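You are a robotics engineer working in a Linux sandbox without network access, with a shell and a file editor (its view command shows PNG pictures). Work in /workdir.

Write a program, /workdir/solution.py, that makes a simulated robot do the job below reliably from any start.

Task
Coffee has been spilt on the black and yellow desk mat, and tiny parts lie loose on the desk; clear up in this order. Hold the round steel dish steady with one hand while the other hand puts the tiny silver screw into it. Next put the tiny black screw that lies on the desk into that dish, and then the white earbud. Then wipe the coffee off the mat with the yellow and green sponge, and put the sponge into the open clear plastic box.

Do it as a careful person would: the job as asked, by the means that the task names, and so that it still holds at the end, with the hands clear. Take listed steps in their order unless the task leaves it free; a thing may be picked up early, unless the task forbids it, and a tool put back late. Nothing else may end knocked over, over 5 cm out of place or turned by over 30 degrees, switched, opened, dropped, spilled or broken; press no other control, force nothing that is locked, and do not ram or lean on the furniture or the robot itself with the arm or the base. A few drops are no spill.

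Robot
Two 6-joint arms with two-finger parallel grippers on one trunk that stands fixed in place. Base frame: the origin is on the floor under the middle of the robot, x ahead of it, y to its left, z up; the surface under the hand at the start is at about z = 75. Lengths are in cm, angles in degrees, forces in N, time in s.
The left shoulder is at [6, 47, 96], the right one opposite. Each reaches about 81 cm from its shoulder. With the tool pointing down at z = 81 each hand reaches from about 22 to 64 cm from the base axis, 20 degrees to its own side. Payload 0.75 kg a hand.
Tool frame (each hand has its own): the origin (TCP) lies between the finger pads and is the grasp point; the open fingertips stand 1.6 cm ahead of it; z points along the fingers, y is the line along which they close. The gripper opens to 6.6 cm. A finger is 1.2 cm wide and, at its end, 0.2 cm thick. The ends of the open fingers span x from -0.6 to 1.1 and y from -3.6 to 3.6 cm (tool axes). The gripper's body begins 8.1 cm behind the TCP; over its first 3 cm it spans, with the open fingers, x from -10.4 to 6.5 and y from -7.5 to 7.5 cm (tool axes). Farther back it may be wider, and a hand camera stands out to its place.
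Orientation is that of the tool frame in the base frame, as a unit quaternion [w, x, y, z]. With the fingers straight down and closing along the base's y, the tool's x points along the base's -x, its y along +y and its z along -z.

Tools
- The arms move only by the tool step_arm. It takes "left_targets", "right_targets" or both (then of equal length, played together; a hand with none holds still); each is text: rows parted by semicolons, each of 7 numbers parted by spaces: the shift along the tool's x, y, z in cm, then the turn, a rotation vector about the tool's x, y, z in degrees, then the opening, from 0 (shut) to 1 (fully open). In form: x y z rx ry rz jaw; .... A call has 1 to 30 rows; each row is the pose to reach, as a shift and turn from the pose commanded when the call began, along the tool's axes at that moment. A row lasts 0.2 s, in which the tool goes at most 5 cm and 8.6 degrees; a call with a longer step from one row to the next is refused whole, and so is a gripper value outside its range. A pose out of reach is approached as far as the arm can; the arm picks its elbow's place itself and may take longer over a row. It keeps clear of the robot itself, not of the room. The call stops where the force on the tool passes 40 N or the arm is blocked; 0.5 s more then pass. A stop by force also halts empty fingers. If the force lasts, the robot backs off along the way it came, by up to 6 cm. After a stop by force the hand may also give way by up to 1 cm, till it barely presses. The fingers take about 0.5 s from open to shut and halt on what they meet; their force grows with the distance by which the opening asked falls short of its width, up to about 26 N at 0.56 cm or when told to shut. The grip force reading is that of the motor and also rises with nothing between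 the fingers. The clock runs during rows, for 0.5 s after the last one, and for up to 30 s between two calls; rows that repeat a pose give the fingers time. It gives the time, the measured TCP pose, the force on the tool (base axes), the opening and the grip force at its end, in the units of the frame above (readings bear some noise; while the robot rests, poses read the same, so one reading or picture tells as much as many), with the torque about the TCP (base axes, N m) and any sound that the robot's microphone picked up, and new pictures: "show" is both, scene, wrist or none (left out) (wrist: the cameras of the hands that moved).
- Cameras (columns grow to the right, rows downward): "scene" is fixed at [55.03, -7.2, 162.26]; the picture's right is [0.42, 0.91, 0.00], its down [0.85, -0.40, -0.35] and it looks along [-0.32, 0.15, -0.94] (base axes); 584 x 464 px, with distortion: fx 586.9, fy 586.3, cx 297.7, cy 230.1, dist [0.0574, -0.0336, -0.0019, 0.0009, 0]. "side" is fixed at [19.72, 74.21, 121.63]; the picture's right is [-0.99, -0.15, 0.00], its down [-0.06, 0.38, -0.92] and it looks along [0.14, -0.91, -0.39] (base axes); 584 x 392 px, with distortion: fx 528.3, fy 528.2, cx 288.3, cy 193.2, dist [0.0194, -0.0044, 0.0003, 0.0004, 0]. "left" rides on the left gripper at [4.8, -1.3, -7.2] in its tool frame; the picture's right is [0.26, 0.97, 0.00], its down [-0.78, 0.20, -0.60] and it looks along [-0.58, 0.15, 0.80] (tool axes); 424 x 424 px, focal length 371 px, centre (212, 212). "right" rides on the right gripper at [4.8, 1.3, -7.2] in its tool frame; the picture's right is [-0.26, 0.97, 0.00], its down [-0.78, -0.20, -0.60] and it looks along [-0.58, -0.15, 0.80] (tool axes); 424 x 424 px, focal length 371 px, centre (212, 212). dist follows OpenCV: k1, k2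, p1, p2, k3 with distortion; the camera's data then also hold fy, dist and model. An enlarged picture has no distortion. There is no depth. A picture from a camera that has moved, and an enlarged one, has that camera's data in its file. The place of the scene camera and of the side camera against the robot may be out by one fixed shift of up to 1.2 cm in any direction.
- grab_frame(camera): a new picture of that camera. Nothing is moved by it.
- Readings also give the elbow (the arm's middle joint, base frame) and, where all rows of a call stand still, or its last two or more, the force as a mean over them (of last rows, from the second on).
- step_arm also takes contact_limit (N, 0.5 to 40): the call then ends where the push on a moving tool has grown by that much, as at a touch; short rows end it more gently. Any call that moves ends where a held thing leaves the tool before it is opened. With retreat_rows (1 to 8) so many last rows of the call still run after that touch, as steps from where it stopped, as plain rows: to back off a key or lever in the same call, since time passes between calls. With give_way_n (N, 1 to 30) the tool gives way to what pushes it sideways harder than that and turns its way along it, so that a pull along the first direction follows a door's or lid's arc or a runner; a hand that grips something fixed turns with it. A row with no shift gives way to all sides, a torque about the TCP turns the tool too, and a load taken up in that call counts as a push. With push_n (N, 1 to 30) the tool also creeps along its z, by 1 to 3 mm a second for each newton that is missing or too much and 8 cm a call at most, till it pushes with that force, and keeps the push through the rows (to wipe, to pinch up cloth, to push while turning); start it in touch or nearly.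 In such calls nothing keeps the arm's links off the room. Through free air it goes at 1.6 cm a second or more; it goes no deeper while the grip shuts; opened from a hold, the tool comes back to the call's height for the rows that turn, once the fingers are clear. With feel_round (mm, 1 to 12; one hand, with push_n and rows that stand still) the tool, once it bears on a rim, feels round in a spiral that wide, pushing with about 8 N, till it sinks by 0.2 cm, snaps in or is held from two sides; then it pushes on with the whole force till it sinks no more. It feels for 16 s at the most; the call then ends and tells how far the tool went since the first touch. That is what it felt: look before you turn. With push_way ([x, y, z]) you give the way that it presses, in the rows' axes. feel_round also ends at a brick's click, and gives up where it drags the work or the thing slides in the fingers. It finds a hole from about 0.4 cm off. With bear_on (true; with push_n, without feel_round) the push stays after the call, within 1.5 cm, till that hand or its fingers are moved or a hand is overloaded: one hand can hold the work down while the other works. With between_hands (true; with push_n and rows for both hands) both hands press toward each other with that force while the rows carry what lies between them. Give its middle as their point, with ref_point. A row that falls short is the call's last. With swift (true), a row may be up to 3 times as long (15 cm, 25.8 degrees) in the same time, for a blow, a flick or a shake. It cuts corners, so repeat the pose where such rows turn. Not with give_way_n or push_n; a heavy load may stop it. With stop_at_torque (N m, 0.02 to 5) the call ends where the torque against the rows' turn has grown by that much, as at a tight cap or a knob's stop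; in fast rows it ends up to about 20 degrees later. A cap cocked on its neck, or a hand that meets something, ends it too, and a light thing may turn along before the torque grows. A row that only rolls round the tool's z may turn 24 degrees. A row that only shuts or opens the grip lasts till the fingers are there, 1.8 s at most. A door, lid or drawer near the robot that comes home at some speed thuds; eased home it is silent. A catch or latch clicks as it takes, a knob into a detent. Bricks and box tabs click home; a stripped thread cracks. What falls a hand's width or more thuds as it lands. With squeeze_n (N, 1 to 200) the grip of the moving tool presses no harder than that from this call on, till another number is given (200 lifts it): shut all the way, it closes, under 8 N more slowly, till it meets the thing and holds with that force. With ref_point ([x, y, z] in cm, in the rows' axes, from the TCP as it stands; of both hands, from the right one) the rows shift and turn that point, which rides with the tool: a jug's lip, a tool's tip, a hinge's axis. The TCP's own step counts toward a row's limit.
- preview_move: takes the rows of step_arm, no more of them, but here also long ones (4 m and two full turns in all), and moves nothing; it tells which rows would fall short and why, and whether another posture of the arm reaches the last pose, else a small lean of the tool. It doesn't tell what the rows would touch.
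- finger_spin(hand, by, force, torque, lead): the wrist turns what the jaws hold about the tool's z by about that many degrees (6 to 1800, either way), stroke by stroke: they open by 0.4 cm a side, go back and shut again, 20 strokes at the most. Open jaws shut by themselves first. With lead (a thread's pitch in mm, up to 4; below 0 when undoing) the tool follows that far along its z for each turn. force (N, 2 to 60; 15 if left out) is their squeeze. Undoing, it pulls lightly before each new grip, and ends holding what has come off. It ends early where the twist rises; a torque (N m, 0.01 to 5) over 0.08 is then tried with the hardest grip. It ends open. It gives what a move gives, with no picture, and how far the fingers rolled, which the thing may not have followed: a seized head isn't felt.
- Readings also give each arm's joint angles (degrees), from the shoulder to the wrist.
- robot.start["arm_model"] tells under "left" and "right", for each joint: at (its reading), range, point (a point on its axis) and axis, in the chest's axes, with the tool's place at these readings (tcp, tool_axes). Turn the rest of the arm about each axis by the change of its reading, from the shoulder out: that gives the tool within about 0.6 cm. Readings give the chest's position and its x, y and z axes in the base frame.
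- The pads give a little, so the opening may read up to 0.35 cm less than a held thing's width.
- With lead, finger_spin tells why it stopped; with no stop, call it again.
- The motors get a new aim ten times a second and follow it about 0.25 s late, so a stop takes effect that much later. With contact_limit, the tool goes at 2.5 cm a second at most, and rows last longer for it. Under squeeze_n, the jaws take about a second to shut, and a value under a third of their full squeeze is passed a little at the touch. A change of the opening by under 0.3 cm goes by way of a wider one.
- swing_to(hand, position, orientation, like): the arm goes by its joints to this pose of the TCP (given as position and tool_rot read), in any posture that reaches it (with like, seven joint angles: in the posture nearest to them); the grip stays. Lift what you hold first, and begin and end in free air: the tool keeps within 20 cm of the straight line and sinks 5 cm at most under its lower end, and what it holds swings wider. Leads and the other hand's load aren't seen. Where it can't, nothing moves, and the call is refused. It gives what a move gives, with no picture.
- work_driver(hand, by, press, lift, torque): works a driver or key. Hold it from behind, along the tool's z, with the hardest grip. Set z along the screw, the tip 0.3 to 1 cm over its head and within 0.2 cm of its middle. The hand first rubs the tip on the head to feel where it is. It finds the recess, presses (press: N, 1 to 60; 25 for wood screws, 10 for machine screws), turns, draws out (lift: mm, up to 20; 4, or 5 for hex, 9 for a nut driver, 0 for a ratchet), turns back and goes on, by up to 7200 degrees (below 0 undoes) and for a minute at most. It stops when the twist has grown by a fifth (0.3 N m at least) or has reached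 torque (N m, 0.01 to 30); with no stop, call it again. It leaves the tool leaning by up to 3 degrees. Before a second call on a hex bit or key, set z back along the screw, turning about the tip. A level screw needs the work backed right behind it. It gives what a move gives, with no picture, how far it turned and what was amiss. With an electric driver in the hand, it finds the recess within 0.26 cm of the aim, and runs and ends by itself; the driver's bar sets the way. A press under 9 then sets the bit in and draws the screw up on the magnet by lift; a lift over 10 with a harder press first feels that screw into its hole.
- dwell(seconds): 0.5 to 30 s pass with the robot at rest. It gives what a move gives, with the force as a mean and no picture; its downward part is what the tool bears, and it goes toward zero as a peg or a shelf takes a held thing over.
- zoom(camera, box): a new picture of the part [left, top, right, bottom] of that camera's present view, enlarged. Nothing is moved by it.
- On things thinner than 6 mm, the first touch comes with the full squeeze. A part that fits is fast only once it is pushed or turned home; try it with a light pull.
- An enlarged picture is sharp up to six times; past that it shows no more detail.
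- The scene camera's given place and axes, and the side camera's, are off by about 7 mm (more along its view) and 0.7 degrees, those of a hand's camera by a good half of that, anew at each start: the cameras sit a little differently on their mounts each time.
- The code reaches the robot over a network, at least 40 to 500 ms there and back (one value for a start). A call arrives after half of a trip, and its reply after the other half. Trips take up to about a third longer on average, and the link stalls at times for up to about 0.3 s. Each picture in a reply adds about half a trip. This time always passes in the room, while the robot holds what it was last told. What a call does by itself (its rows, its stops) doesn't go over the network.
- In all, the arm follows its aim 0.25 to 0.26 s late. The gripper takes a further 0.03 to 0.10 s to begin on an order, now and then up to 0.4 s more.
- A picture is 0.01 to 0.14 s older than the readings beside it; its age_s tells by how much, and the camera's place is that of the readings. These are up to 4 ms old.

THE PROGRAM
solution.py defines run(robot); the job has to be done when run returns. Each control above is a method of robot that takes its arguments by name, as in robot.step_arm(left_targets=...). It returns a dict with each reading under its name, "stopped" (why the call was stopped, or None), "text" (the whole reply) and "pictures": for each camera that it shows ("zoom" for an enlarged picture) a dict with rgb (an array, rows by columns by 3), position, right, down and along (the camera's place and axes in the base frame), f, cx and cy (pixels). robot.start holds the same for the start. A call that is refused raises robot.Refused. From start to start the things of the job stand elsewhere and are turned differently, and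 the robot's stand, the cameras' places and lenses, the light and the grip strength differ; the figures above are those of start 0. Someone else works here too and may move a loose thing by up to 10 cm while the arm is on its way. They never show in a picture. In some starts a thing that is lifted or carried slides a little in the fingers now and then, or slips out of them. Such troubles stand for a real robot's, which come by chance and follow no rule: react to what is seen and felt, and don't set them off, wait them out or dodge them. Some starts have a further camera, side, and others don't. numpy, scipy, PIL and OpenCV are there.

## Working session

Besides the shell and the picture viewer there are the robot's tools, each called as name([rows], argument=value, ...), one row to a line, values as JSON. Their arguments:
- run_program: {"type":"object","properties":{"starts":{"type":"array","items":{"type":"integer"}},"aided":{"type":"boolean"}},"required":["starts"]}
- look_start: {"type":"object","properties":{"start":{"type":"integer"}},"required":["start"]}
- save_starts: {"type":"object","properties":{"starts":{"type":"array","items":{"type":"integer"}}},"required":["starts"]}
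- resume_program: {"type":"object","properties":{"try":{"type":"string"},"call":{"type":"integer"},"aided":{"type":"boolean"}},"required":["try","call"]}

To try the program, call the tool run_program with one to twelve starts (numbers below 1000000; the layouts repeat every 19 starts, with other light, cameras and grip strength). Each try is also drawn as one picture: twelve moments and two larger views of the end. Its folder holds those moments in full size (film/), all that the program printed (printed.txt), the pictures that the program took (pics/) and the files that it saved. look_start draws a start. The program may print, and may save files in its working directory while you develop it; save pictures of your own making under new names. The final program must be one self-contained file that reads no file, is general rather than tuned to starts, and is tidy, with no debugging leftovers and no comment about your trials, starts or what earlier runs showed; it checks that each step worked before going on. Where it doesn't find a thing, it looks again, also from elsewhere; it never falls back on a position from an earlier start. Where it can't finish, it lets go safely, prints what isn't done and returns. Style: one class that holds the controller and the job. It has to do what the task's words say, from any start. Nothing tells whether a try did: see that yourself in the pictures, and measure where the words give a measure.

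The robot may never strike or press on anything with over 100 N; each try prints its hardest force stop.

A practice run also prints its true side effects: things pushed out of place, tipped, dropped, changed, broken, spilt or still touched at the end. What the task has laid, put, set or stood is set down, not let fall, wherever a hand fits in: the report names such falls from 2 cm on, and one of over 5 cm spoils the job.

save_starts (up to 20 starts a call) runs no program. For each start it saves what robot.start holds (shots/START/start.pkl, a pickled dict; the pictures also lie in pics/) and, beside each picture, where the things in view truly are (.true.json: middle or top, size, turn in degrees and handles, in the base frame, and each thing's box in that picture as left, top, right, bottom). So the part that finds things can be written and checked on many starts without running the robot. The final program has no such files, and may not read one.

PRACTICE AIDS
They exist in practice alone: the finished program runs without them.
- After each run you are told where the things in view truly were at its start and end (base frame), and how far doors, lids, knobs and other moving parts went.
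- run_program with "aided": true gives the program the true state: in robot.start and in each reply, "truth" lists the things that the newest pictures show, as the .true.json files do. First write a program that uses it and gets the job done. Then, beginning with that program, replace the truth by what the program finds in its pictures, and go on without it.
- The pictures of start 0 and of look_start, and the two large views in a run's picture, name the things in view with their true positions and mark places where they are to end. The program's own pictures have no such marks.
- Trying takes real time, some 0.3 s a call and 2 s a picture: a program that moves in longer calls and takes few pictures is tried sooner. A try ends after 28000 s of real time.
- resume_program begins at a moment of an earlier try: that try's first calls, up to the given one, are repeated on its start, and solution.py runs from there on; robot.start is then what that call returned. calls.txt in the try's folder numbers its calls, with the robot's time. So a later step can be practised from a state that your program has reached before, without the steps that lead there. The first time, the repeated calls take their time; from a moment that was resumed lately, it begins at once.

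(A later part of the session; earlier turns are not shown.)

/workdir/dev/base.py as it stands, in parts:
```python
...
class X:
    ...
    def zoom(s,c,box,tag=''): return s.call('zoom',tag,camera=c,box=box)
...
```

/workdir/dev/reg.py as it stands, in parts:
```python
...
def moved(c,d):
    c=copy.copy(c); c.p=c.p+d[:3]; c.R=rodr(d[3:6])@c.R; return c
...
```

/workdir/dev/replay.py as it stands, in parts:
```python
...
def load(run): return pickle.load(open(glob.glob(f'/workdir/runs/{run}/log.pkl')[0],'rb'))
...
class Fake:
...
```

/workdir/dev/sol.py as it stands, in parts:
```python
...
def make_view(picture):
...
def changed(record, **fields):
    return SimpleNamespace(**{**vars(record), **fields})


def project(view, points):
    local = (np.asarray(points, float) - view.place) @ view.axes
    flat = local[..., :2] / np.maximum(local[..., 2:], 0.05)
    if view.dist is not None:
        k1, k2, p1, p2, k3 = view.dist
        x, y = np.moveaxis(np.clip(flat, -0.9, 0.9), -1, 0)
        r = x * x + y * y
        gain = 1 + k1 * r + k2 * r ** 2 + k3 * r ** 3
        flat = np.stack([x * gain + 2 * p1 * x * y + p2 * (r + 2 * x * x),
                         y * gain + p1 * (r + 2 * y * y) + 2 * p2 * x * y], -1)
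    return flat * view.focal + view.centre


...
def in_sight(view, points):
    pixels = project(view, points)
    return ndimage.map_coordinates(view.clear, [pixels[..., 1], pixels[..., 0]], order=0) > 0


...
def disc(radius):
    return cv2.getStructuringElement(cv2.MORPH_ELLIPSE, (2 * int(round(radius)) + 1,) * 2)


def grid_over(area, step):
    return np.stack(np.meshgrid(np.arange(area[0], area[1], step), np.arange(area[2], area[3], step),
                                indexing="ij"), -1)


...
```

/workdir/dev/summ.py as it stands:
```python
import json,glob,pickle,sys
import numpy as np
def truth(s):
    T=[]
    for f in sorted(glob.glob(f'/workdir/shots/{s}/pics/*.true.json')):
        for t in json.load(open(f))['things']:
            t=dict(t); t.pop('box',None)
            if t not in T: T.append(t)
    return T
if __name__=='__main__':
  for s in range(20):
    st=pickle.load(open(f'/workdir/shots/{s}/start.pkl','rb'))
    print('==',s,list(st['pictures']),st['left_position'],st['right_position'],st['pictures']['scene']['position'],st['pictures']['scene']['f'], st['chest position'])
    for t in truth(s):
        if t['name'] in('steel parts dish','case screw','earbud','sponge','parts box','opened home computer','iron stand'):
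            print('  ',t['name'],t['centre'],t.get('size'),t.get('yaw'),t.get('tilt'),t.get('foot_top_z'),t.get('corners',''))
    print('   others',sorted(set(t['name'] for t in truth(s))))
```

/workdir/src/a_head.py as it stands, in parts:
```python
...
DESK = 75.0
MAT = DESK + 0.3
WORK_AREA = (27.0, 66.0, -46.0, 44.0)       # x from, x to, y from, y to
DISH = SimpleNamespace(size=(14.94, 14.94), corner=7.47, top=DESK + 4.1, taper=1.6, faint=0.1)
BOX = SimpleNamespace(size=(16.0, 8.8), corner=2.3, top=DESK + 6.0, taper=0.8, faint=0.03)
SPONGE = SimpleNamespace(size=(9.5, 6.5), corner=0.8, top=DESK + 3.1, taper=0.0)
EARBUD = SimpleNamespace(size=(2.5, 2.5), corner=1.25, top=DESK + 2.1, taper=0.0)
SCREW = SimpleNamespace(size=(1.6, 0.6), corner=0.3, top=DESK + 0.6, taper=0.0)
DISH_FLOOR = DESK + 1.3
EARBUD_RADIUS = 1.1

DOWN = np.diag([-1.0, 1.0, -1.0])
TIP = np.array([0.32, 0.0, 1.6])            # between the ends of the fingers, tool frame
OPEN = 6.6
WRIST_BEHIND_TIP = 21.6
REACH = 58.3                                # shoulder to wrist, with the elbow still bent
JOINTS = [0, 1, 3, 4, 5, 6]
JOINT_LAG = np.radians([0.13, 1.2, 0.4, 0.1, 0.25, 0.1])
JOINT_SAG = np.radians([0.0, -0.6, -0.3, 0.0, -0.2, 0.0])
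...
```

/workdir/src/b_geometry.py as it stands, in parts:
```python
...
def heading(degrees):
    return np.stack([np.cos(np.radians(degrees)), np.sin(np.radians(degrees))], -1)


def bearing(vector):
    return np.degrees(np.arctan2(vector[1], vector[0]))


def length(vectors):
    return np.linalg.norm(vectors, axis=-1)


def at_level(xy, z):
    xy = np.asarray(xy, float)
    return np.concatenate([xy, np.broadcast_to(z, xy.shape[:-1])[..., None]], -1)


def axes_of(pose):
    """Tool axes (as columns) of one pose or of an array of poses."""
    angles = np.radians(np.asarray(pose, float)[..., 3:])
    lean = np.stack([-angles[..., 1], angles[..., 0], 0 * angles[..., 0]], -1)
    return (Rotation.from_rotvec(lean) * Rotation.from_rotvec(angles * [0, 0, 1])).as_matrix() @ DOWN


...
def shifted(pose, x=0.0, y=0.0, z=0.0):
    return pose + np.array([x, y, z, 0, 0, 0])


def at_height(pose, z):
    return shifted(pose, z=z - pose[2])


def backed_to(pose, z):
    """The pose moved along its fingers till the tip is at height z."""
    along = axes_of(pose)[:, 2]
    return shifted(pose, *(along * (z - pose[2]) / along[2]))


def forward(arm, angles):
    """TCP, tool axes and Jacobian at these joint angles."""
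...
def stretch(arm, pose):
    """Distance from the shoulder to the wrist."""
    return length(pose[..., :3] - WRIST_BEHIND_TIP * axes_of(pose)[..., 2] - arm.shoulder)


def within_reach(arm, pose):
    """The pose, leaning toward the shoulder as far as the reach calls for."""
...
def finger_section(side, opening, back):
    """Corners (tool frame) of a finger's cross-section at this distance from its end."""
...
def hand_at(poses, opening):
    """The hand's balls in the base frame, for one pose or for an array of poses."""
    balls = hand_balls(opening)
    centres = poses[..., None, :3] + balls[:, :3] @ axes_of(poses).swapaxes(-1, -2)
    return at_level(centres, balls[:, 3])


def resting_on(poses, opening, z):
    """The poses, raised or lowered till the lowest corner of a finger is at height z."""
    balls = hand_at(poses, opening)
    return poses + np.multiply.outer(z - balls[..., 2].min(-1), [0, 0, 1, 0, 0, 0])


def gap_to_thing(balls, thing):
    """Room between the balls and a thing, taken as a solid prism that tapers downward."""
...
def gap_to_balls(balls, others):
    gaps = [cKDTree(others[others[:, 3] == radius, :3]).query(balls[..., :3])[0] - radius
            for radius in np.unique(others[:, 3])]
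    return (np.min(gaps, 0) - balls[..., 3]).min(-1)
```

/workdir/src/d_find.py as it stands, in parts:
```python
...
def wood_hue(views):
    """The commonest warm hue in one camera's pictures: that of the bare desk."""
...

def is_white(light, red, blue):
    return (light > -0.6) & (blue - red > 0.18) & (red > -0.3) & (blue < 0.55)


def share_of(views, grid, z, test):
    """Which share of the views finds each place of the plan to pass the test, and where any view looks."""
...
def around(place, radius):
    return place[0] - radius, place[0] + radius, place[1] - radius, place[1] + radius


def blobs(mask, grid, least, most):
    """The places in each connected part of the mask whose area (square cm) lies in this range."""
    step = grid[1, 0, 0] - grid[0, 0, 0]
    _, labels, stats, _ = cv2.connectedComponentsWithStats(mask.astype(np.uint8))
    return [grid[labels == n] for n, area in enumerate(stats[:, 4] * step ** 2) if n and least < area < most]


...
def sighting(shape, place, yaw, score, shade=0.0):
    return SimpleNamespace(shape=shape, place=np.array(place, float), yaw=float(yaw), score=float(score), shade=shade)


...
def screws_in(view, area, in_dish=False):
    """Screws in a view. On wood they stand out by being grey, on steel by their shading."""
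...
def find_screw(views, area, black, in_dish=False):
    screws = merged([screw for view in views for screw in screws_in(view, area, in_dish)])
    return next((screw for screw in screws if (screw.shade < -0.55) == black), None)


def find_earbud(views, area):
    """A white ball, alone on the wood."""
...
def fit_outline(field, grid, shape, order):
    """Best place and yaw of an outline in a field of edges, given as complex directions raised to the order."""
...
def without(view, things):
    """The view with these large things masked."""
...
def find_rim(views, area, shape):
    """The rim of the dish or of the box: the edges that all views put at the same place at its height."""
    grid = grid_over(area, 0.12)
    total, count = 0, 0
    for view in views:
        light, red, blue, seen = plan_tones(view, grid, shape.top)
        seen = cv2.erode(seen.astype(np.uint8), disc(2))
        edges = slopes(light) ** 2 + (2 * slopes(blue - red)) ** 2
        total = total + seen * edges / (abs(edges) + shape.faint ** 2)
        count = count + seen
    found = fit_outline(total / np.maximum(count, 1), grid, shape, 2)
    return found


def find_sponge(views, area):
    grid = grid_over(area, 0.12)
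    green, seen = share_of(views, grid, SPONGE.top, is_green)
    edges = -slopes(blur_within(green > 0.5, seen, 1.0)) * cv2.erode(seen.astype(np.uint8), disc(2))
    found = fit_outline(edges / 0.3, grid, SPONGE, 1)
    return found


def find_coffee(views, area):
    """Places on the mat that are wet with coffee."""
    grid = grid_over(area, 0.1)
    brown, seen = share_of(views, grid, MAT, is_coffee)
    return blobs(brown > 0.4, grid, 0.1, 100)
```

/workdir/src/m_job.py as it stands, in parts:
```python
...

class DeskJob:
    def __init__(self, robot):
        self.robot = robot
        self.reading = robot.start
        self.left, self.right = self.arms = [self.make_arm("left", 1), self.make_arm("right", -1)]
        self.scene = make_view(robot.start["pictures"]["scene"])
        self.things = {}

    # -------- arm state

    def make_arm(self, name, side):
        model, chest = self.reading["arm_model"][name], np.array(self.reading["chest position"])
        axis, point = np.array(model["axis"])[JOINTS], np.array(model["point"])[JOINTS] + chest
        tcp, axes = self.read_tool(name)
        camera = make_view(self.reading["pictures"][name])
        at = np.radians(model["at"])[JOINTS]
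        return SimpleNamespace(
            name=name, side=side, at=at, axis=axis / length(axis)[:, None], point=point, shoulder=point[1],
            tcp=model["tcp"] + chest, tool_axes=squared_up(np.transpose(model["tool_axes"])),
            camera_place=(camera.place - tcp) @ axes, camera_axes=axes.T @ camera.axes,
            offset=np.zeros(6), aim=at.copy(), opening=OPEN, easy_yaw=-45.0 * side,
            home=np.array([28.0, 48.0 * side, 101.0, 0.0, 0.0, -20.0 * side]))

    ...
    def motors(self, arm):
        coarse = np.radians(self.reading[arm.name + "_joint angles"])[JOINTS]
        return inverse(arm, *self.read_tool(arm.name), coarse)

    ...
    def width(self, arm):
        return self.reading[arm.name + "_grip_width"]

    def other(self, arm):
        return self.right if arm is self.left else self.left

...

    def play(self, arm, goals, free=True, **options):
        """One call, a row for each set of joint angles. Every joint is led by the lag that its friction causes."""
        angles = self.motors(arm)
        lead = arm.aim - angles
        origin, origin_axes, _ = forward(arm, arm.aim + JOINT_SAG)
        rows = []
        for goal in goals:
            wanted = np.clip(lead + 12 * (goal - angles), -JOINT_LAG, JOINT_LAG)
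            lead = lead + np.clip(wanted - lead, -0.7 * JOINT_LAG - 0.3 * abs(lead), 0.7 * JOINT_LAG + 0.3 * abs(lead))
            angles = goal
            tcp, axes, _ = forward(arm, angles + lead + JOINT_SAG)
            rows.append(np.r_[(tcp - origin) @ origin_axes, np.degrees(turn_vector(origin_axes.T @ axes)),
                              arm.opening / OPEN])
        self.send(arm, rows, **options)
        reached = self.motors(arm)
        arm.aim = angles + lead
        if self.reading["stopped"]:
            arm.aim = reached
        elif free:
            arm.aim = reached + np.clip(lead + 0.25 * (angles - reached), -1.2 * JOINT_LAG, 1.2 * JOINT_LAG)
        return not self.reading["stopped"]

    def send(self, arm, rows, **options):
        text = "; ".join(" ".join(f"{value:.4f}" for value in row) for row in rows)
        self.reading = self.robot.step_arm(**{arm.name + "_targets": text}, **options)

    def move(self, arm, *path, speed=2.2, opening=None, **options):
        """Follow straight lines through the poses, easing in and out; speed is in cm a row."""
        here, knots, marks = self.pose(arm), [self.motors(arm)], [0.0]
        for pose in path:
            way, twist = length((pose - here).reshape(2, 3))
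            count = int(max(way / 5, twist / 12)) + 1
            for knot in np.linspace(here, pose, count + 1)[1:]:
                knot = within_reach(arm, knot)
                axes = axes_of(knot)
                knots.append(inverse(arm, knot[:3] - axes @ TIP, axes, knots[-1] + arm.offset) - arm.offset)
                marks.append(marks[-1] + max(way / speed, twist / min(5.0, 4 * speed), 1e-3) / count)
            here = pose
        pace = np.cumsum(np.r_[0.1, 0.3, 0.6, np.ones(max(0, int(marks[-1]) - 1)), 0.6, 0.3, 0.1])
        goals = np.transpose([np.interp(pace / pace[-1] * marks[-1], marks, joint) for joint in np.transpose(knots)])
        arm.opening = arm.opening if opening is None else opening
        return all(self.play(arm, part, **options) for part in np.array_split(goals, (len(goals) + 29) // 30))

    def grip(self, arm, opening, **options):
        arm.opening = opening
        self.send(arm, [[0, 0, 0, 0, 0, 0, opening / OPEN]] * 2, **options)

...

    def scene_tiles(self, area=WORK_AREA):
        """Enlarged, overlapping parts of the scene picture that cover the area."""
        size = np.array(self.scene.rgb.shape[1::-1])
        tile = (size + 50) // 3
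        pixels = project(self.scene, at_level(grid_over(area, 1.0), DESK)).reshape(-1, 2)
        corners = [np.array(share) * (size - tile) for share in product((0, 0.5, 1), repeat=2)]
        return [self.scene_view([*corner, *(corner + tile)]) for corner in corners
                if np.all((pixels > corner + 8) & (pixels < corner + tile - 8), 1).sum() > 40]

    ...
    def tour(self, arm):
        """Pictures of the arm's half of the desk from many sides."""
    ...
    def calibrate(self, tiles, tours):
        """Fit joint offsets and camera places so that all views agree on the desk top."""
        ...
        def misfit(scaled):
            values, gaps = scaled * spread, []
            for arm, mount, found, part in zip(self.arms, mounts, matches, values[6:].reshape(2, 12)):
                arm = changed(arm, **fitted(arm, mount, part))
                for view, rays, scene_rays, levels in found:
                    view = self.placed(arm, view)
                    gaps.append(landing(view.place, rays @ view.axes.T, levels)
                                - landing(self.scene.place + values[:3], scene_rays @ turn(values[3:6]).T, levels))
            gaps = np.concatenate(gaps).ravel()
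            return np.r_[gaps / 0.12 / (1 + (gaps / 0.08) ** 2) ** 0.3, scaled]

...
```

View /workdir/view/a.png

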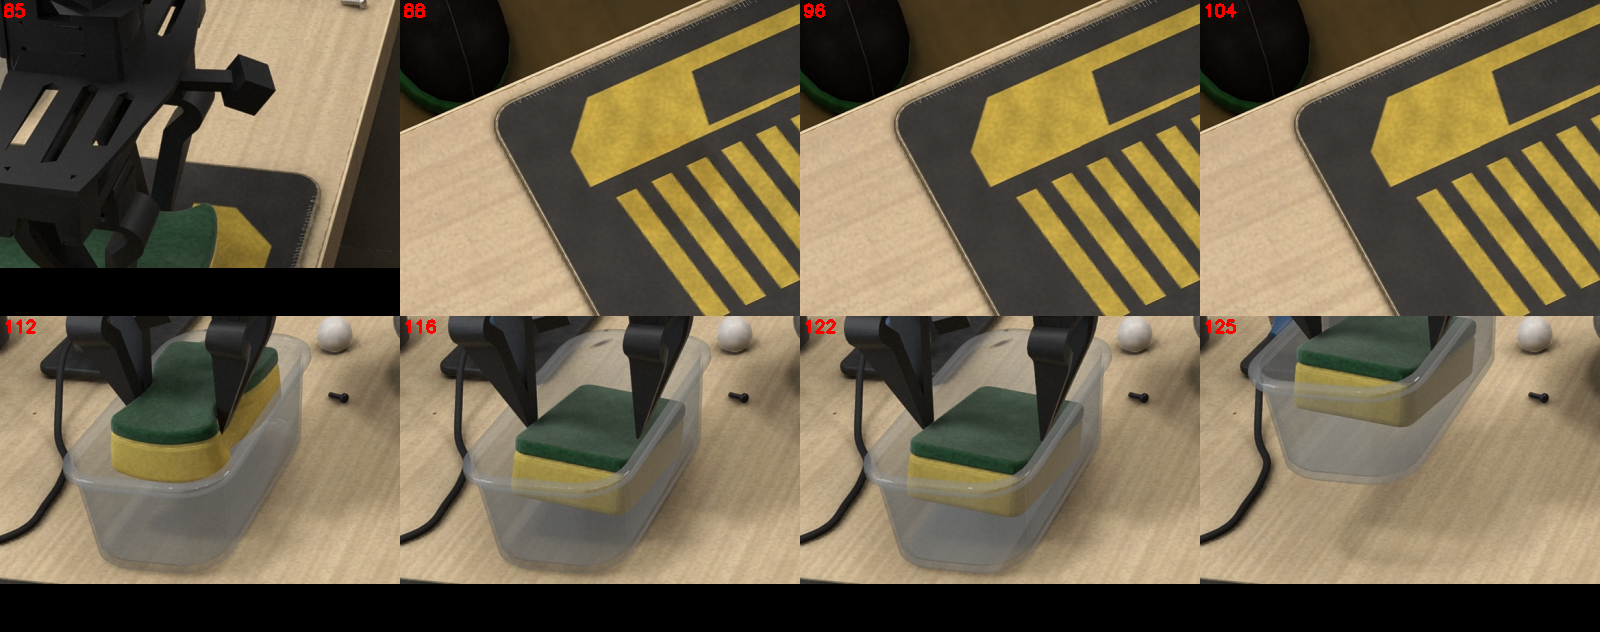

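```bash
cd /workdir; python3 - <<'E'
s=open('/workdir/src/a_head.py').read()
s=s.replace("JOINTS = [0","LINK = 30.3                                 # upper arm and forearm\nJOINTS = [0")
s=s.replace("\nDOWN =","HOVER = DESK + 7.0                          # fingertips clear of every loose thing\nCRUISE = DESK + 12.0\n\nDOWN =")
s=s.replace("EARBUD_RADIUS = 1.1\n\n","EARBUD_RADIUS = 1.1\n")
open('/workdir/src/a_head.py','w').write(s)

s=open('/workdir/src/b_geometry.py').read()
s=s.replace('''def resting_on(''','''def arm_at(arm, poses, opening):
    """The balls of the hand together with those of the forearm and the upper arm."""
    wrist = poses[..., :3] - WRIST_BEHIND_TIP * axes_of(poses)[..., 2]
    rise = np.sqrt(np.maximum(LINK ** 2 - (stretch(arm, poses) / 2) ** 2, 0))
    links = [wrist + share * (arm.shoulder - wrist) + np.multiply.outer(rise, [0, 0, 1 - abs(2 * share - 1)])
             for share in np.arange(0.08, 0.8, 0.08)]
    return np.concatenate([hand_at(poses, opening), at_level(np.stack(links, -2), 4.0)], -2)


def swept_by(arm, path, opening):
    poses = np.vstack([np.linspace(start, stop, int(length((stop - start) / [1, 1, 1, 4, 4, 4]) / 4) + 2)
                       for start, stop in zip(path, path[1:])])
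    return arm_at(arm, poses, opening).reshape(-1, 4)


def resting_on(''')
s+='''

def leans(most, step):
    grid = grid_over((-most, most + 1, -most, most + 1), step).reshape(-1, 2)
    return grid[length(grid) <= most]


def poses_from(*choices):
    """One row for every way to pick from each list of choices."""
    choices = [np.reshape(choice, (len(choice), -1)) for choice in choices]
    picks = np.indices([len(choice) for choice in choices]).reshape(len(choices), -1)
    return np.hstack([choice[pick] for choice, pick in zip(choices, picks)]).astype(float)
'''
open('/workdir/src/b_geometry.py','w').write(s)

s=open('/workdir/src/d_find.py').read()
s=s.replace('''    found = fit_outline(total / np.maximum(count, 1), grid, shape, 2)
    return found
''','''    found = fit_outline(total / np.maximum(count, 1), grid, shape, 2)
    return found if found.score > 0.4 else None
''').replace('''    found = fit_outline(edges / 0.3, grid, SPONGE, 1)
    return found
''','''    found = fit_outline(edges / 0.3, grid, SPONGE, 1)
    return found if found.score > 0.42 else None
''')
a=s.index("def find_coffee")
s=s[:a]+'''def find_coffee(views, area):
    """Brown patches that have the black and yellow of the mat all round them, the largest first."""
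    grid = grid_over(area, 0.12)
    brown, yellow, black = (share_of(views, grid, MAT, test)[0] for test in (is_coffee, is_yellow, is_black))
    patches = []
    for blob in blobs(cv2.morphologyEx((brown > 0.4).astype(np.uint8), cv2.MORPH_OPEN, disc(1)), grid, 0.15, 100):
        distance = cKDTree(blob).query(grid, distance_upper_bound=4.0)[0]
        if (yellow + black)[abs(distance - 0.9) < 0.4].mean() > 0.6 and (yellow[distance < 4.0] > 0.6).mean() > 0.1:
            patches.append(blob)
    return sorted(patches, key=len, reverse=True)
'''
s=s.replace('''def is_white(''','''def is_yellow(light, red, blue):
    return (light > -0.8) & (abs(red) < 0.2) & (blue < -0.35)


def is_black(light, red, blue):
    return (light < -0.6) & (abs(red + 0.1) < 0.2) & (blue > 0.03)


def is_white(''')
open('/workdir/src/d_find.py','w').write(s)

s=open('/workdir/src/m_job.py').read()
s=s.replace('''class DeskJob:
''','''class Setback(Exception):
    """A step went wrong: the hands let go and retreat, and the step is tried again."""


class DeskJob:
''')
s=s.replace('''        self.things = {}
''','''        self.wood = {}
        self.things = {}
        self.stowed = {}
        self.coffee = None
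''')
s=s.replace("opening=OPEN, easy_yaw=-45.0 * side,\n","opening=OPEN, hold=None, easy_yaw=-45.0 * side,\n")
a=s.index("        self.send(arm, rows, **options)\n        reached"); b=s.index("    def move(self")
s=s[:a]+'''        arm.aim = angles + lead
        if not self.send(arm, rows):
            return False
        if free:
            reached = self.motors(arm)
            arm.aim = reached + np.clip(lead + 0.25 * (angles - reached), -1.2 * JOINT_LAG, 1.2 * JOINT_LAG)
        return True

    def send(self, arm, rows, **options):
        """Play the rows. False where they ended early because the load seemed to leave the fingers."""
        text = "; ".join(" ".join(f"{value:.4f}" for value in row) for row in rows)
        self.reading = self.robot.step_arm(**{arm.name + "_targets": text}, **options)
        stop = self.reading["stopped"]
        if stop:
            arm.aim = self.motors(arm) - JOINT_SAG
            if "left the tool" not in stop:
                raise Setback(stop)
        return not stop

'''+s[b:]
s=s.replace("def play(self, arm, goals, free=True, **options):","def play(self, arm, goals, free):")
s=s.replace("speed=2.2, opening=None, **options):","speed=2.2, opening=None, free=True):").replace("self.play(arm, part, **options)","self.play(arm, part, free)")
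a=s.index("    def grip(self"); b=s.index("    def scene_tiles")
s=s[:a]+'''    def grip(self, arm, opening, squeeze=200):
        arm.opening = opening
        for _ in range(3):
            if self.send(arm, [[0, 0, 0, 0, 0, 0, opening / OPEN]] * 2, squeeze_n=squeeze):
                break

    def withdraw(self, arm):
        """Draw the fingers out the way they went in."""
        if self.pose(arm)[2] < HOVER - 0.5:
            self.move(arm, backed_to(self.pose(arm), HOVER + 0.5), speed=1.0)

    def hover(self, arm, pose, opening=None, height=HOVER):
        """Go over the top of everything to a place from which the fingers can slide down into the pose."""
        here, goal = self.pose(arm), backed_to(pose, height)
        self.move(arm, at_height(here, max(here[2], CRUISE - 2)), at_height(goal, max(height + 3, CRUISE)), opening=opening)
        self.move(arm, goal, speed=1.0)

    def descend(self, arm, pose):
        """Go down in two stages, so that the second starts from a known lag."""
        self.move(arm, backed_to(pose, pose[2] + 1.5), speed=1.0)
        self.move(arm, pose, speed=0.6, free=False)

    def park(self, arm):
        self.withdraw(arm)
        here = self.pose(arm)
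        if length((here - arm.home)[:3]) > 5:
            self.move(arm, at_height(here, max(here[2], CRUISE + 2)), arm.home)

    # -------- cameras

    def placed(self, view):
        """The view with all that is known by now about its camera."""
        view = changed(view, wood=self.wood.get(view.camera))
        if view.camera == "scene":
            return changed(view, place=self.scene.place, axes=self.scene.axes)
        return mounted(view, getattr(self, view.camera))

    def past_arms(self, view):
        """The view at its true place, with the arms that stand in it masked."""
        view = self.placed(view)
        for arm in self.arms:
            if arm.name != view.camera:
                balls = arm_at(arm, self.pose(arm), round(self.width(arm), 1))
                depths = (balls[:, :3] - view.place) @ view.axes[:, 2]
                for pixel, depth, radius in zip(project(view, balls[:, :3]), depths, balls[:, 3] + 1):
                    if depth > 5:
                        cv2.circle(view.clear, pixel.astype(int).tolist(), int(radius / depth * view.focal[0]), 0, -1)
        return view

    def hand_view(self, arm):
        view = make_view(self.robot.grab_frame(camera=arm.name)["pictures"][arm.name])
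        view = changed(view, place=arm.camera_place, axes=arm.camera_axes, camera=arm.name, motors=self.motors(arm))
        for side, backs in product((-1, 1), ((0, 5), (5, 7), (7, 9))):
            corners = np.vstack([finger_section(side, self.width(arm), back) for back in backs])
            cv2.fillConvexPoly(view.clear, cv2.convexHull(project(view, corners).astype(np.int32)), 0)
        return self.past_arms(changed(view, clear=cv2.erode(view.clear, disc(4))))

    def scene_view(self, box):
        picture = self.robot.zoom(camera="scene", box=[int(edge) for edge in box])["pictures"]["zoom"]
        return self.past_arms(changed(make_view(picture), camera="scene"))

    def scene_close_up(self, area):
        size = np.array(self.scene.rgb.shape[1::-1])
        pixels = project(self.scene, poses_from(area[:2], area[2:], [DESK, BOX.top]))
        first = np.clip(pixels.min(0), 0, size - 80)
        return self.scene_view([*first, *np.clip(pixels.max(0), first + 80, size)])

'''+s[b:]
s=s.replace("view = self.placed(arm, view)","view = mounted(view, arm)")
open('/workdir/src/m_job.py','w').write(s)
s=open('/workdir/src/c_views.py').read()
s=s.replace('''def project(''','''def mounted(view, arm):
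    tcp, axes, _ = forward(arm, view.motors + arm.offset)
    return changed(view, place=tcp + axes @ arm.camera_place, axes=axes @ arm.camera_axes)


def project(''')
open('/workdir/src/c_views.py','w').write(s)
E
cat > src/n_steps.py <<'E'

    # -------- the map of the desk

    def prepare(self):
        for arm in self.arms:
            self.park(arm)
        tours = [self.tour(arm) for arm in self.arms]
        tiles = self.scene_tiles()
        self.wood = {views[0].camera: wood_hue(views) for views in (tiles, *tours)}
        if not self.calibrate([self.placed(tile) for tile in tiles], tours):
            raise Setback("the cameras could not be matched to each other")
        self.chart([self.placed(view) for view in tiles + tours[0] + tours[1]])

    def chart(self, views):
        """Find all that is still on the desk. True where nothing is missing."""
        found = {"dish": find_rim(views, WORK_AREA, DISH), "box": find_rim(views, WORK_AREA, BOX),
                 "sponge": find_sponge(views, WORK_AREA)}
        views = [without(view, filter(None, found.values())) for view in views]
        if self.coffee is None:
            self.coffee = next(iter(find_coffee(views, WORK_AREA)), None)
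        if "earbud" not in self.stowed:
            found["earbud"] = find_earbud(views, WORK_AREA)
            views = [without(view, filter(None, [found["earbud"]])) for view in views]
        for name in ("silver screw", "black screw"):
            if name not in self.stowed:
                found[name] = find_screw(views, WORK_AREA, name == "black screw")
        self.things = {name: thing for name, thing in found.items() if thing}
        print("chart", {n: (t.place, round(t.yaw), round(t.score, 2)) for n, t in self.things.items()})  #DEV
        return all(found.values()) and self.coffee is not None

    def survey(self):
        """Map the desk anew: from the scene camera and, where something is missing, from the hands too."""
        views = self.scene_tiles()
        if not self.chart(views):
            self.chart(views + self.tour(self.left) + self.tour(self.right))

    def thing(self, name):
        if name not in self.things:
            raise Setback(f"the {name} is not in sight")
        return self.things[name]

    def follow(self, name, *arms):
        """Look for the dish or the box again. Gives how far it has been moved."""
        thing = self.thing(name)
        area = around(thing.place, 19)
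        found = find_rim([self.scene_close_up(area), *map(self.hand_view, arms)], area, thing.shape)
        print("follow", name, found and (found.place - thing.place, round(found.yaw - thing.yaw), found.score))  #DEV
        if not found:
            raise Setback(f"the {name} is no longer where it was")
        if length(found.place - thing.place) > 0.6:
            self.things[name] = found
        return length(self.things[name].place - thing.place)

    # -------- planning

    def choose(self, arm, poses, costs, opening, ignore=(), balls=None, margin=0.0):
        """The cheapest of the poses that is in reach and has room, and its cost."""
        poses[:, 5] = (poses[:, 5] - arm.easy_yaw + 180) % 360 - 180 + arm.easy_yaw
        twist = abs(poses[:, 5] - arm.easy_yaw)
        costs = np.where((stretch(arm, poses) < REACH - 0.6) & (twist < 140), costs + (twist / 100) ** 2, np.inf)
        best = None, np.inf
        for batch in np.array_split(np.argsort(costs), len(costs) // 400 + 1):
            if costs[batch[0]] >= best[1]:
                break
            body = arm_at(arm, poses[batch], opening)
            bulky = body[:, body[0, :, 3] > 0]
            room = [(bulky[..., 2] - bulky[..., 3]).min(1) - DESK - 3]
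            room += [gap_to_thing(body, thing) for name, thing in self.things.items() if name not in ignore]
            if balls is not None:
                room.append(gap_to_balls(body, balls) - margin)
            room = np.min(room, 0)
            total = np.where(room > -0.3, costs[batch] + 16 * np.maximum(0.8 - room, 0) ** 2, np.inf)
            if total.min() < best[1]:
                best = poses[batch[np.argmin(total)]], total.min()
        return best

    def plan_pick(self, arm, name):
        """Pose, cost and opening for gripping a part that lies on the desk."""
        part, plans = self.thing(name), []
        for opening, extra in ((3.4, 1.0), (4.4, 0.0)) if part.shape is EARBUD else ((1.3, 1.0), (2.0, 0.0)):
            if part.shape is EARBUD:
                poses = poses_from([part.place], [DESK + EARBUD_RADIUS], leans(40, 4), range(0, 360, 20))
                poses[:, :3] += 0.65 * axes_of(poses)[..., 2]
                poses[:, 2] = np.maximum(poses[:, 2], resting_on(poses, opening, DESK + 0.2)[:, 2])
                costs, ease = extra, (20, 14)
            else:
                skews = np.add.outer([0, 180], range(-45, 46, 15)).ravel()
                poses = poses_from([part.place + 0.35 * heading(part.yaw)], [DESK + 0.3], leans(32, 4), part.yaw + skews)
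                poses[:, :3] += 0.3 * axes_of(poses)[..., 2]
                poses = resting_on(poses, opening, DESK)
                costs, ease = extra + (((poses[:, 5] - part.yaw + 90) % 180 - 90) / 20) ** 2, (14, 10)
            costs = costs + ((np.degrees(np.arcsin(axes_of(poses)[:, 2, :2])) / ease) ** 2).sum(1)
            plans.append((*self.choose(arm, poses, costs, opening, [name]), opening))
        return min(plans, key=lambda plan: plan[1])

    def plan_drop(self, arm, yaw, opening):
        """Pose and cost for letting a part go just over the floor of the dish."""
        dish = self.thing("dish")
        spots = np.vstack([[0, 0], 2.6 * heading(np.arange(0, 360, 45))])
        poses = poses_from(dish.place + spots, [DISH_FLOOR], leans(42, 6), yaw + np.arange(-90, 91, 30))
        poses = resting_on(poses, opening, DISH_FLOOR + 0.45)
        offsets = poses[:, :2] - dish.place
        costs = (length(poses[:, 3:5] - [0, 10 * arm.side]) / 25) ** 2 + (length(offsets) / 4) ** 2
        costs += (axes_of(poses)[:, 2, 1] / 0.5) ** 2 + ((poses[:, 5] - yaw) / 120) ** 2
        for spot in self.stowed.values():
            costs += np.maximum(2.6 - length(offsets - spot), 0) ** 2
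        ring = heading(np.arange(0, 360, 5))
        wall = np.vstack([at_level(dish.place + radius * ring, z) for radius, z in ((7.3, DISH.top), (6.6, DISH_FLOOR + 1))])
        return self.choose(arm, poses, costs, opening, ["dish"], at_level(wall, 0.8))

    def plan_hold(self, arm, busy):
        """Pose and cost for pinching the rim of the dish, clear of the space that the other arm needs."""
        ways, tilts, turns = poses_from(range(0, 360, 10), [RIM_LEAN], [-90, 90]).T
        rim = at_level(self.thing("dish").place + 7.25 * heading(ways), DISH.top - 0.1)
        poses = np.c_[rim, tilts[:, None] * heading(ways), ways + turns]
        poses[:, :3] += axes_of(poses)[..., 2]
        return self.choose(arm, poses, 1 - heading(ways)[:, 1] * arm.side, 2.6, ["dish"], busy, 2.0)

    def plan_watch(self, arm, place, busy):
        """Pose and cost for keeping a place in view from beside the space that the other arm needs."""
        ways, distances, tilts = poses_from(range(0, 360, 10), [30, 35, 40], [0, 10, 20]).T
        poses = np.c_[np.zeros((len(ways), 3)), -tilts[:, None] * heading(ways), ways]
        axes = axes_of(poses)
        eye = at_level(place, DESK + 3) - distances[:, None] * (axes @ arm.camera_axes @ [0, -0.15, 1])
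        poses[:, :3] = eye - axes @ (arm.camera_place - TIP)
        costs = (distances - 30) / 10 + tilts / 15 + np.where(poses[:, 0] < 24, np.inf, 0)
        return self.choose(arm, poses, costs, OPEN, (), busy, 3.0)

    def plan_stowing(self, name, steadied):
        """Choose the hand that takes the part, and the poses of both hands."""
        plans = []
        for arm in self.arms:
            pick, pick_cost, opening = self.plan_pick(arm, name)
            if pick is None:
                continue
            drop, drop_cost = self.plan_drop(arm, pick[5], opening)
            if drop is None:
                continue
            over_pick, over_drop = backed_to(pick, HOVER), backed_to(drop, HOVER)
            busy = swept_by(arm, [arm.home, at_height(over_pick, CRUISE), pick, over_pick, over_drop, drop,
                                  at_height(over_drop, CRUISE + 2), arm.home], opening)
            helper = self.other(arm)
            aid, aid_cost = self.plan_hold(helper, busy) if steadied else self.plan_watch(helper, drop[:2], busy)
            print("plan", name, arm.name, pick, opening, drop, aid, np.array([pick_cost, drop_cost, aid_cost]))  #DEV
            if aid is not None:
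                plans.append((pick_cost + drop_cost + 0.3 * aid_cost, arm, pick, opening, drop, aid))
        if not plans:
            raise Setback(f"neither hand can bring the {name} to the dish")
        return min(plans, key=lambda plan: plan[0])[1:]

    # -------- the small parts

    def holds(self, arm):
        least, most = arm.hold.widths
        return least <= self.width(arm) <= most and self.reading[arm.name + "_grasp_force"] > 1.5

    def carry(self, arm, *path, speed=1.3, free=True):
        for pose in path:
            for _ in range(4):
                arrived = self.move(arm, pose, speed=speed, free=free)
                print("carry", self.pose(arm), self.width(arm), self.reading[arm.name + "_grasp_force"], self.reading["stopped"])  #DEV
                if not self.holds(arm):
                    raise Setback(f"the {arm.hold.name} is not in the fingers")
                if arrived:
                    break

    def hold_dish(self, arm, pose):
        self.hover(arm, pose, 2.6)
        if self.follow("dish", arm):
            raise Setback("the dish has been moved")
        self.descend(arm, pose)
        arm.hold = SimpleNamespace(name="dish", pose=pose, opening=2.6, widths=(0.05, 1.2))
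        self.grip(arm, 0.0, squeeze=8)
        print("dish", self.pose(arm) - pose, self.width(arm), self.reading[arm.name + "_grasp_force"])  #DEV
        snap(self, pose)  #DEV
        if not self.holds(arm):
            raise Setback("the fingers missed the rim of the dish")

    def pick_up(self, arm, name, pose, opening):
        part = self.thing(name)
        self.hover(arm, pose, opening)
        views, area = [self.hand_view(arm)], around(part.place, 5)
        if part.shape is EARBUD:
            seen = find_earbud(views, area)
        else:
            seen = min(screws_in(views[0], area), key=lambda screw: length(screw.place - part.place), default=None)
        print("seen", seen and (seen.place - part.place, round(seen.yaw - part.yaw), seen.score, seen.shade))  #DEV
        if not seen or length(seen.place - part.place) > 1 or abs(np.sin(np.radians(seen.yaw - part.yaw))) > 0.5:
            raise Setback(f"the {name} is no longer where it was")
        pose = shifted(pose, *(seen.place - part.place))
        if part.shape is EARBUD:
            self.descend(arm, pose)
            arm.hold = SimpleNamespace(name=name, pose=pose, opening=opening, widths=(1.4, 3.0))
            self.grip(arm, 0.0, squeeze=12)
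        else:
            self.descend(arm, shifted(pose, z=-PRELOAD))
            print("touch", self.pose(arm) - pose)  #DEV
            self.hand_view(arm)  #DEV
            self.move(arm, resting_on(pose, 0.6, DESK - PRELOAD), opening=0.9, free=False)
            arm.hold = SimpleNamespace(name=name, pose=shifted(pose, z=0.2), opening=opening, widths=(0.06, 1.7))
            self.grip(arm, 0.0)
        print("gripped", self.pose(arm) - pose, self.width(arm), self.reading[arm.name + "_grasp_force"])  #DEV
        self.hand_view(arm)  #DEV
        if not self.holds(arm):
            raise Setback(f"the fingers missed the {name}")
        del self.things[name]

    def set_into_dish(self, arm, pose):
        helper, opening = self.other(arm), arm.hold.opening
        for _ in range(4):
            for height in (DISH.top + 1.3, HOVER + 0.3):
                path = [backed_to(self.pose(arm), height), backed_to(pose, height)]
                body = swept_by(arm, path, opening)
                if "box" not in self.things or gap_to_thing(body, self.things["box"]) > 0.5:
                    break
            self.carry(arm, *path)
            snap(self, path[-1])  #DEV
            if helper.hold and not self.holds(helper):
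                raise Setback("the dish is no longer held")
            if helper.hold or not self.follow("dish", helper):
                break
            pose = self.plan_drop(arm, pose[5], opening)[0]
            if pose is None:
                raise Setback("the dish has been moved out of reach")
        self.carry(arm, backed_to(pose, pose[2] + 1.3), speed=1.0)
        self.carry(arm, pose, speed=0.6, free=False)
        self.grip(arm, self.width(arm) + 1.0)
        arm.hold = None
        self.withdraw(arm)

    def in_dish(self, name, views):
        """Where the part lies in the dish, from its middle, or None."""
        dish = self.thing("dish")
        area = around(dish.place, 7.5)
        found = find_earbud(views, area) if name == "earbud" else find_screw(views, area, name == "black screw", True)
        print("in dish", name, found and (found.place - dish.place, found.score, found.shade))  #DEV
        return found.place - dish.place if found else np.zeros(2)

    def stow(self, name, steadied=False):
        arm, pick, opening, drop, aid = self.plan_stowing(name, steadied)
        helper = self.other(arm)
        if steadied:
            self.hold_dish(helper, aid)
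        else:
            self.move(helper, aid, opening=OPEN)
        self.pick_up(arm, name, pick, opening)
        self.set_into_dish(arm, drop)
        self.grip(arm, 4.5)
        views = [self.hand_view(arm)]
        self.park(arm)
        views += [self.hand_view(helper)]  #DEV
        self.clear_hands()
        views += [self.scene_close_up(around(self.thing("dish").place, 7))]
        self.stowed[name] = self.in_dish(name, views)

    # -------- the sponge

    def take_sponge(self, arm):
        """The sponge is as wide as the open hand: one finger goes down first and nudges it in under the other."""
        sponge = self.thing("sponge")
        yaw = (sponge.yaw - arm.easy_yaw + 90) % 180 - 90 + arm.easy_yaw
        self.hover(arm, np.r_[sponge.place - 4 * heading(yaw), DESK, 0, 0, yaw], OPEN, HOVER + 2.5)
        seen = find_sponge([self.hand_view(arm)], around(sponge.place, 12))
        print("seen", seen and (seen.place - sponge.place, round(seen.yaw - sponge.yaw), seen.score))  #DEV
        if not seen or length(seen.place - sponge.place) > 1.5:
            raise Setback("the sponge is no longer where it was")
        yaw += (seen.yaw - yaw + 90) % 180 - 90

        def tilted(side, angle, out, z):
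            across = side * heading(yaw + 90)
            reach, rise = OPEN / 2 * heading(angle)
            return np.r_[seen.place + across * (OPEN / 2 + out - reach), z + rise, across * angle, yaw]

        def room(side):
            poses = np.array([tilted(side, 16, 0.6, DESK + 2.1), tilted(side, 0, -0.4, SPONGE_GRIP)])
            gaps = [gap_to_thing(hand_at(poses, OPEN), thing).min() for thing in self.things.values() if thing is not sponge]
            return min(*gaps, 2.0, REACH - stretch(arm, poses).max()) + 0.1 * heading(yaw + 90)[1] * side * arm.side

        side = max((-1, 1), key=room)
        print("room", room(-1), room(1))  #DEV
        pose = tilted(side, 0, -0.4, SPONGE_GRIP)
        self.move(arm, tilted(side, 16, 0.6, HOVER), speed=1.3)
        self.move(arm, tilted(side, 16, 0.6, DESK + 4), speed=1.0)
        for stage in ((16, 0.6), (16, -0.4), (0, -0.4)):
            self.move(arm, tilted(side, *stage, DESK + 2.1), speed=0.6)
        self.move(arm, pose, speed=0.6)
        arm.hold = SimpleNamespace(name="sponge", pose=pose, opening=OPEN, widths=(3.0, 5.5))
        self.grip(arm, 4.0)
        self.hand_view(arm)  #DEV
        del self.things["sponge"]
        self.carry(arm, shifted(pose, z=2.5))

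    def wipe(self, arm):
        helper, middle = self.other(arm), self.coffee.mean(0)
        area = around(middle, 9)
        for _ in range(5):
            centre = (self.coffee.min(0) + self.coffee.max(0)) / 2
            first, last = (np.r_[centre + [0, side * arm.side * STROKE], SPONGE_GRIP - 0.15, 0, 0, 0] for side in (-1, 1))
            self.carry(arm, shifted(first, z=2.6), shifted(first, z=1.4))
            self.carry(arm, first, last, first, speed=0.8, free=False)
            self.carry(arm, shifted(first, z=2.6), shifted(arm.hold.pose, z=2.5))
            views = [self.scene_close_up(area), self.hand_view(helper)]
            left_over = find_coffee(views, area)
            print("coffee", [(len(b), b.mean(0)) for b in left_over], [in_sight(v, at_level(self.coffee, MAT)).mean() for v in views])  #DEV
            if not left_over:
                self.coffee = np.empty((0, 2))
                return
            self.coffee = left_over[0]
        raise Setback("coffee is left on the mat")

    def set_into_box(self, arm):
        for _ in range(4):
            box = self.thing("box")
            yaw = (box.yaw - arm.easy_yaw + 90) % 180 - 90 + arm.easy_yaw
            pose = within_reach(arm, np.r_[box.place, BOX.top, 0, 0, yaw])
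            self.carry(arm, at_height(self.pose(arm), BOX.top + 2.6), shifted(pose, z=2.6))
            if not self.follow("box", self.other(arm)):
                break
        self.carry(arm, shifted(pose, z=0.3), shifted(pose, z=-1.6), speed=0.7)
        self.grip(arm, 5.5)
        arm.hold = None
        for depth, opening in ((1.2, 6.0), (0.4, OPEN)):
            self.move(arm, shifted(pose, z=-depth), speed=0.6)
            print("open", self.pose(arm) - pose)  #DEV
            self.grip(arm, opening)
            snap(self, pose)  #DEV
        self.move(arm, shifted(pose, z=2.0), speed=0.7)
        self.grip(arm, 3.0)
        self.descend(arm, at_height(pose, DESK + 3.0))
        snap(self, pose)  #DEV
        self.withdraw(arm)
        snap(self, pose)  #DEV

    def mop_up(self):
        arm, helper = self.left, self.right
        box, sponge = self.thing("box"), self.thing("sponge")
        stops = [np.r_[place, HOVER, 0, 0, yaw] for place, yaw in ((sponge.place, -135), (sponge.place, 45), (box.place, -90))]
        aid = self.plan_watch(helper, (box.place + self.coffee.mean(0)) / 2, swept_by(arm, stops, OPEN))[0]
        print("watch", aid)  #DEV
        self.move(helper, aid, opening=OPEN)
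        self.take_sponge(arm)
        self.wipe(arm)
        self.set_into_box(arm)
        self.clear_hands()
        self.scene_close_up(around(box.place, 12))

    # -------- the whole job

    def clear_hands(self):
        """Put back what a hand still holds, let go, and park both arms; the hand on the dish goes last."""
        for arm in sorted(self.arms, key=lambda arm: bool(arm.hold) and arm.hold.name == "dish"):
            if arm.hold:
                self.grip(arm, arm.hold.opening)
                arm.hold = None
            self.park(arm)

    def run(self):
        self.prepare()
        for step in (lambda: self.stow("silver screw", True), lambda: self.stow("black screw"), lambda: self.stow("earbud"), self.mop_up):
            for _ in range(2):
                try:
                    step()
                    break
                except Setback as setback:
                    print("SETBACK", setback)
                    self.clear_hands()
                    self.survey()
E
python3 - <<'E'
s=open('/workdir/src/a_head.py').read()
s=s.replace("CRUISE = DESK + 12.0\n","""CRUISE = DESK + 12.0
PRELOAD = 0.4                               # how far below the desk the fingers aim, to be sure to touch it
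RIM_LEAN = 20.0                             # the wall of the dish slopes outward
SPONGE_GRIP = DESK + 1.4
STROKE = 3.0
""")
open('/workdir/src/a_head.py','w').write(s)
E
cat > dev/tail_job.py <<'E'
def snap(j,p,cam='side',r=45):
    if cam not in j.robot.start['pictures']: return
    v=make_view(j.robot.start['pictures'][cam]); u=project(v,np.array(p[:3],float)); h,w=v.rgb.shape[:2]
    u=np.clip(u,r,[w-r,h-r])
    j.robot.zoom(camera=cam,box=[int(x) for x in (*(u-r),*(u+r))])
def main(robot):
    DeskJob(robot).run()
E
cd dev; python3 build.py tail_log.py tail_job.py; cat > q1.py <<'E'
from replay import *
from sol import *
from summ import truth
import time
def job(s):
    st=pickle.load(open(f'/workdir/shots/{s}/start.pkl','rb')); j=DeskJob(Fake([('start',{},st)]))
    T=truth(s); sc=[t for t in T if t['name']=='case screw']; T={t['name']:t for t in T}
    c=np.array(T['sponge']['corners'])[:,:2]; T['sponge']['yaw']=bearing(max([c[1]-c[0],c[2]-c[1]],key=length))
    for n,t,sh in (('dish',T['steel parts dish'],DISH),('box',T['parts box'],BOX),('sponge',T['sponge'],SPONGE),('earbud',T.get('earbud'),EARBUD),('silver screw',sc[0],SCREW),('black screw',sc[1],SCREW)):
        if t: j.things[n]=sighting(sh,t['centre'][:2],t['yaw']+180,1)
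    return j
if __name__=='__main__':
  import sol; sol.print=lambda *a:0
  np.set_printoptions(precision=0,suppress=True)
  for s in range(19):
    j=job(s); t0=time.time(); o=''
    for n in ('silver screw','black screw','earbud'):
        try:
            arm,pick,op,drop,aid=j.plan_stowing(n,n[0]=='s'); p=j.things.pop(n); j.stowed[n]=drop[:2]-j.things['dish'].place
            room=min(gap_to_thing(hand_at(pick,op),t) for t in j.things.values())
            o+=' | %s pr%s sk%.0f y%.0f o%.1f r%.1f dl%.0f a%.0f'%(arm.name[0],np.degrees(np.arcsin(axes_of(pick)[2,:2])),(pick[5]-p.yaw+90)%180-90,pick[5],op,room,length(drop[3:5]),bearing(aid[:2]-j.things['dish'].place))
        except Setback as e: o+=' | '+str(e)
    print(s,o,'%.0fs'%(time.time()-t0))
E
python3 q1.py
```

```text
0  | neither hand can bring the silver screw to the dish | r pr[-9. 15.] sk30 y5 o2.0 r0.7 dl6 a131 | r pr[-3.  3.] sk68 y40 o4.4 r1.1 dl6 a122 2s
1  | l pr[-9.  0.] sk0 y-65 o2.0 r1.8 dl40 a-40 | l pr[0. 0.] sk0 y-78 o2.0 r2.1 dl40 a-143 | r pr[0. 0.] sk85 y40 o4.4 r4.0 dl6 a122 1s
2  | neither hand can bring the silver screw to the dish | l pr[-10.   7.] sk15 y-107 o2.0 r0.7 dl13 a-114 | r pr[0. 0.] sk24 y60 o4.4 r1.6 dl6 a141 2s
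3  | neither hand can bring the silver screw to the dish | l pr[-9.  2.] sk0 y-38 o2.0 r0.7 dl6 a-131 | r pr[0. 0.] sk-21 y40 o4.4 r2.3 dl13 a111 1s
4  | neither hand can bring the silver screw to the dish | r pr[-9. -3.] sk0 y43 o2.0 r2.4 dl6 a69 | r pr[0. 0.] sk-19 y40 o4.4 r8.2 dl6 a122 1s
5  | l pr[0. 0.] sk0 y31 o2.0 r1.6 dl30 a-80 | l pr[-8. -1.] sk-15 y9 o2.0 r0.7 dl22 a-116 | r pr[0. 0.] sk18 y40 o4.4 r3.9 dl6 a122 1s
6  | neither hand can bring the silver screw to the dish | r pr[-11.  -0.] sk0 y46 o2.0 r2.4 dl6 a69 | r pr[0. 0.] sk-45 y60 o4.4 r1.8 dl6 a141 1s
7  | neither hand can bring the silver screw to the dish | r pr[-5. -3.] sk0 y81 o2.0 r2.6 dl6 a80 | r pr[0. 0.] sk11 y40 o4.4 r6.6 dl6 a122 2s
8  | neither hand can bring the silver screw to the dish | l pr[-20. -11.] sk15 y-16 o2.0 r0.6 dl13 a-115 | r pr[0. 0.] sk-77 y40 o4.4 r2.9 dl6 a122 1s
9  | neither hand can bring the silver screw to the dish | l pr[1. 8.] sk-15 y-98 o2.0 r0.7 dl13 a-115 | r pr[0. 0.] sk-45 y40 o4.4 r2.6 dl6 a122 2s
10  | neither hand can bring the silver screw to the dish | l pr[-12.   1.] sk0 y-5 o2.0 r0.8 dl13 a-114 | r pr[0. 0.] sk-41 y40 o4.4 r2.7 dl6 a122 2s
11  | neither hand can bring the silver screw to the dish | l pr[ -3. -12.] sk15 y5 o1.3 r0.5 dl13 a-115 | r pr[0. 0.] sk-66 y40 o4.4 r3.1 dl6 a121 2s
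12  | neither hand can bring the silver screw to the dish | l pr[0. 0.] sk0 y-11 o1.3 r0.7 dl13 a-114 | r pr[0. 0.] sk-20 y40 o4.4 r4.9 dl12 a141 2s
13  | neither hand can bring the silver screw to the dish | l pr[0. 0.] sk0 y-4 o2.0 r2.0 dl13 a-114 | r pr[0. 0.] sk-25 y40 o4.4 r9.9 dl6 a122 2s
14  | neither hand can bring the silver screw to the dish | l pr[0. 0.] sk0 y-9 o2.0 r1.7 dl27 a-154 | r pr[0. 0.] sk-66 y40 o4.4 r3.6 dl6 a132 2s
15  | neither hand can bring the silver screw to the dish | l pr[-14. -15.] sk-15 y-31 o2.0 r0.7 dl12 a-124 | r pr[0. 0.] sk68 y40 o4.4 r12.4 dl12 a141 1s
16  | neither hand can bring the silver screw to the dish | l pr[-3.  2.] sk0 y-33 o2.0 r0.9 dl8 a-139 | r pr[0. 0.] sk37 y40 o4.4 r4.6 dl6 a122 1s
17  | neither hand can bring the silver screw to the dish | l pr[-3.  5.] sk0 y-104 o2.0 r0.7 dl32 a-145 | r pr[0. 0.] sk-52 y40 o4.4 r12.9 dl6 a122 2s
18  | neither hand can bring the silver screw to the dish | l pr[-11.  -7.] sk-15 y13 o2.0 r0.8 dl13 a-114 | r pr[0. 0.] sk81 y40 o4.4 r4.2 dl6 a122 2s
```

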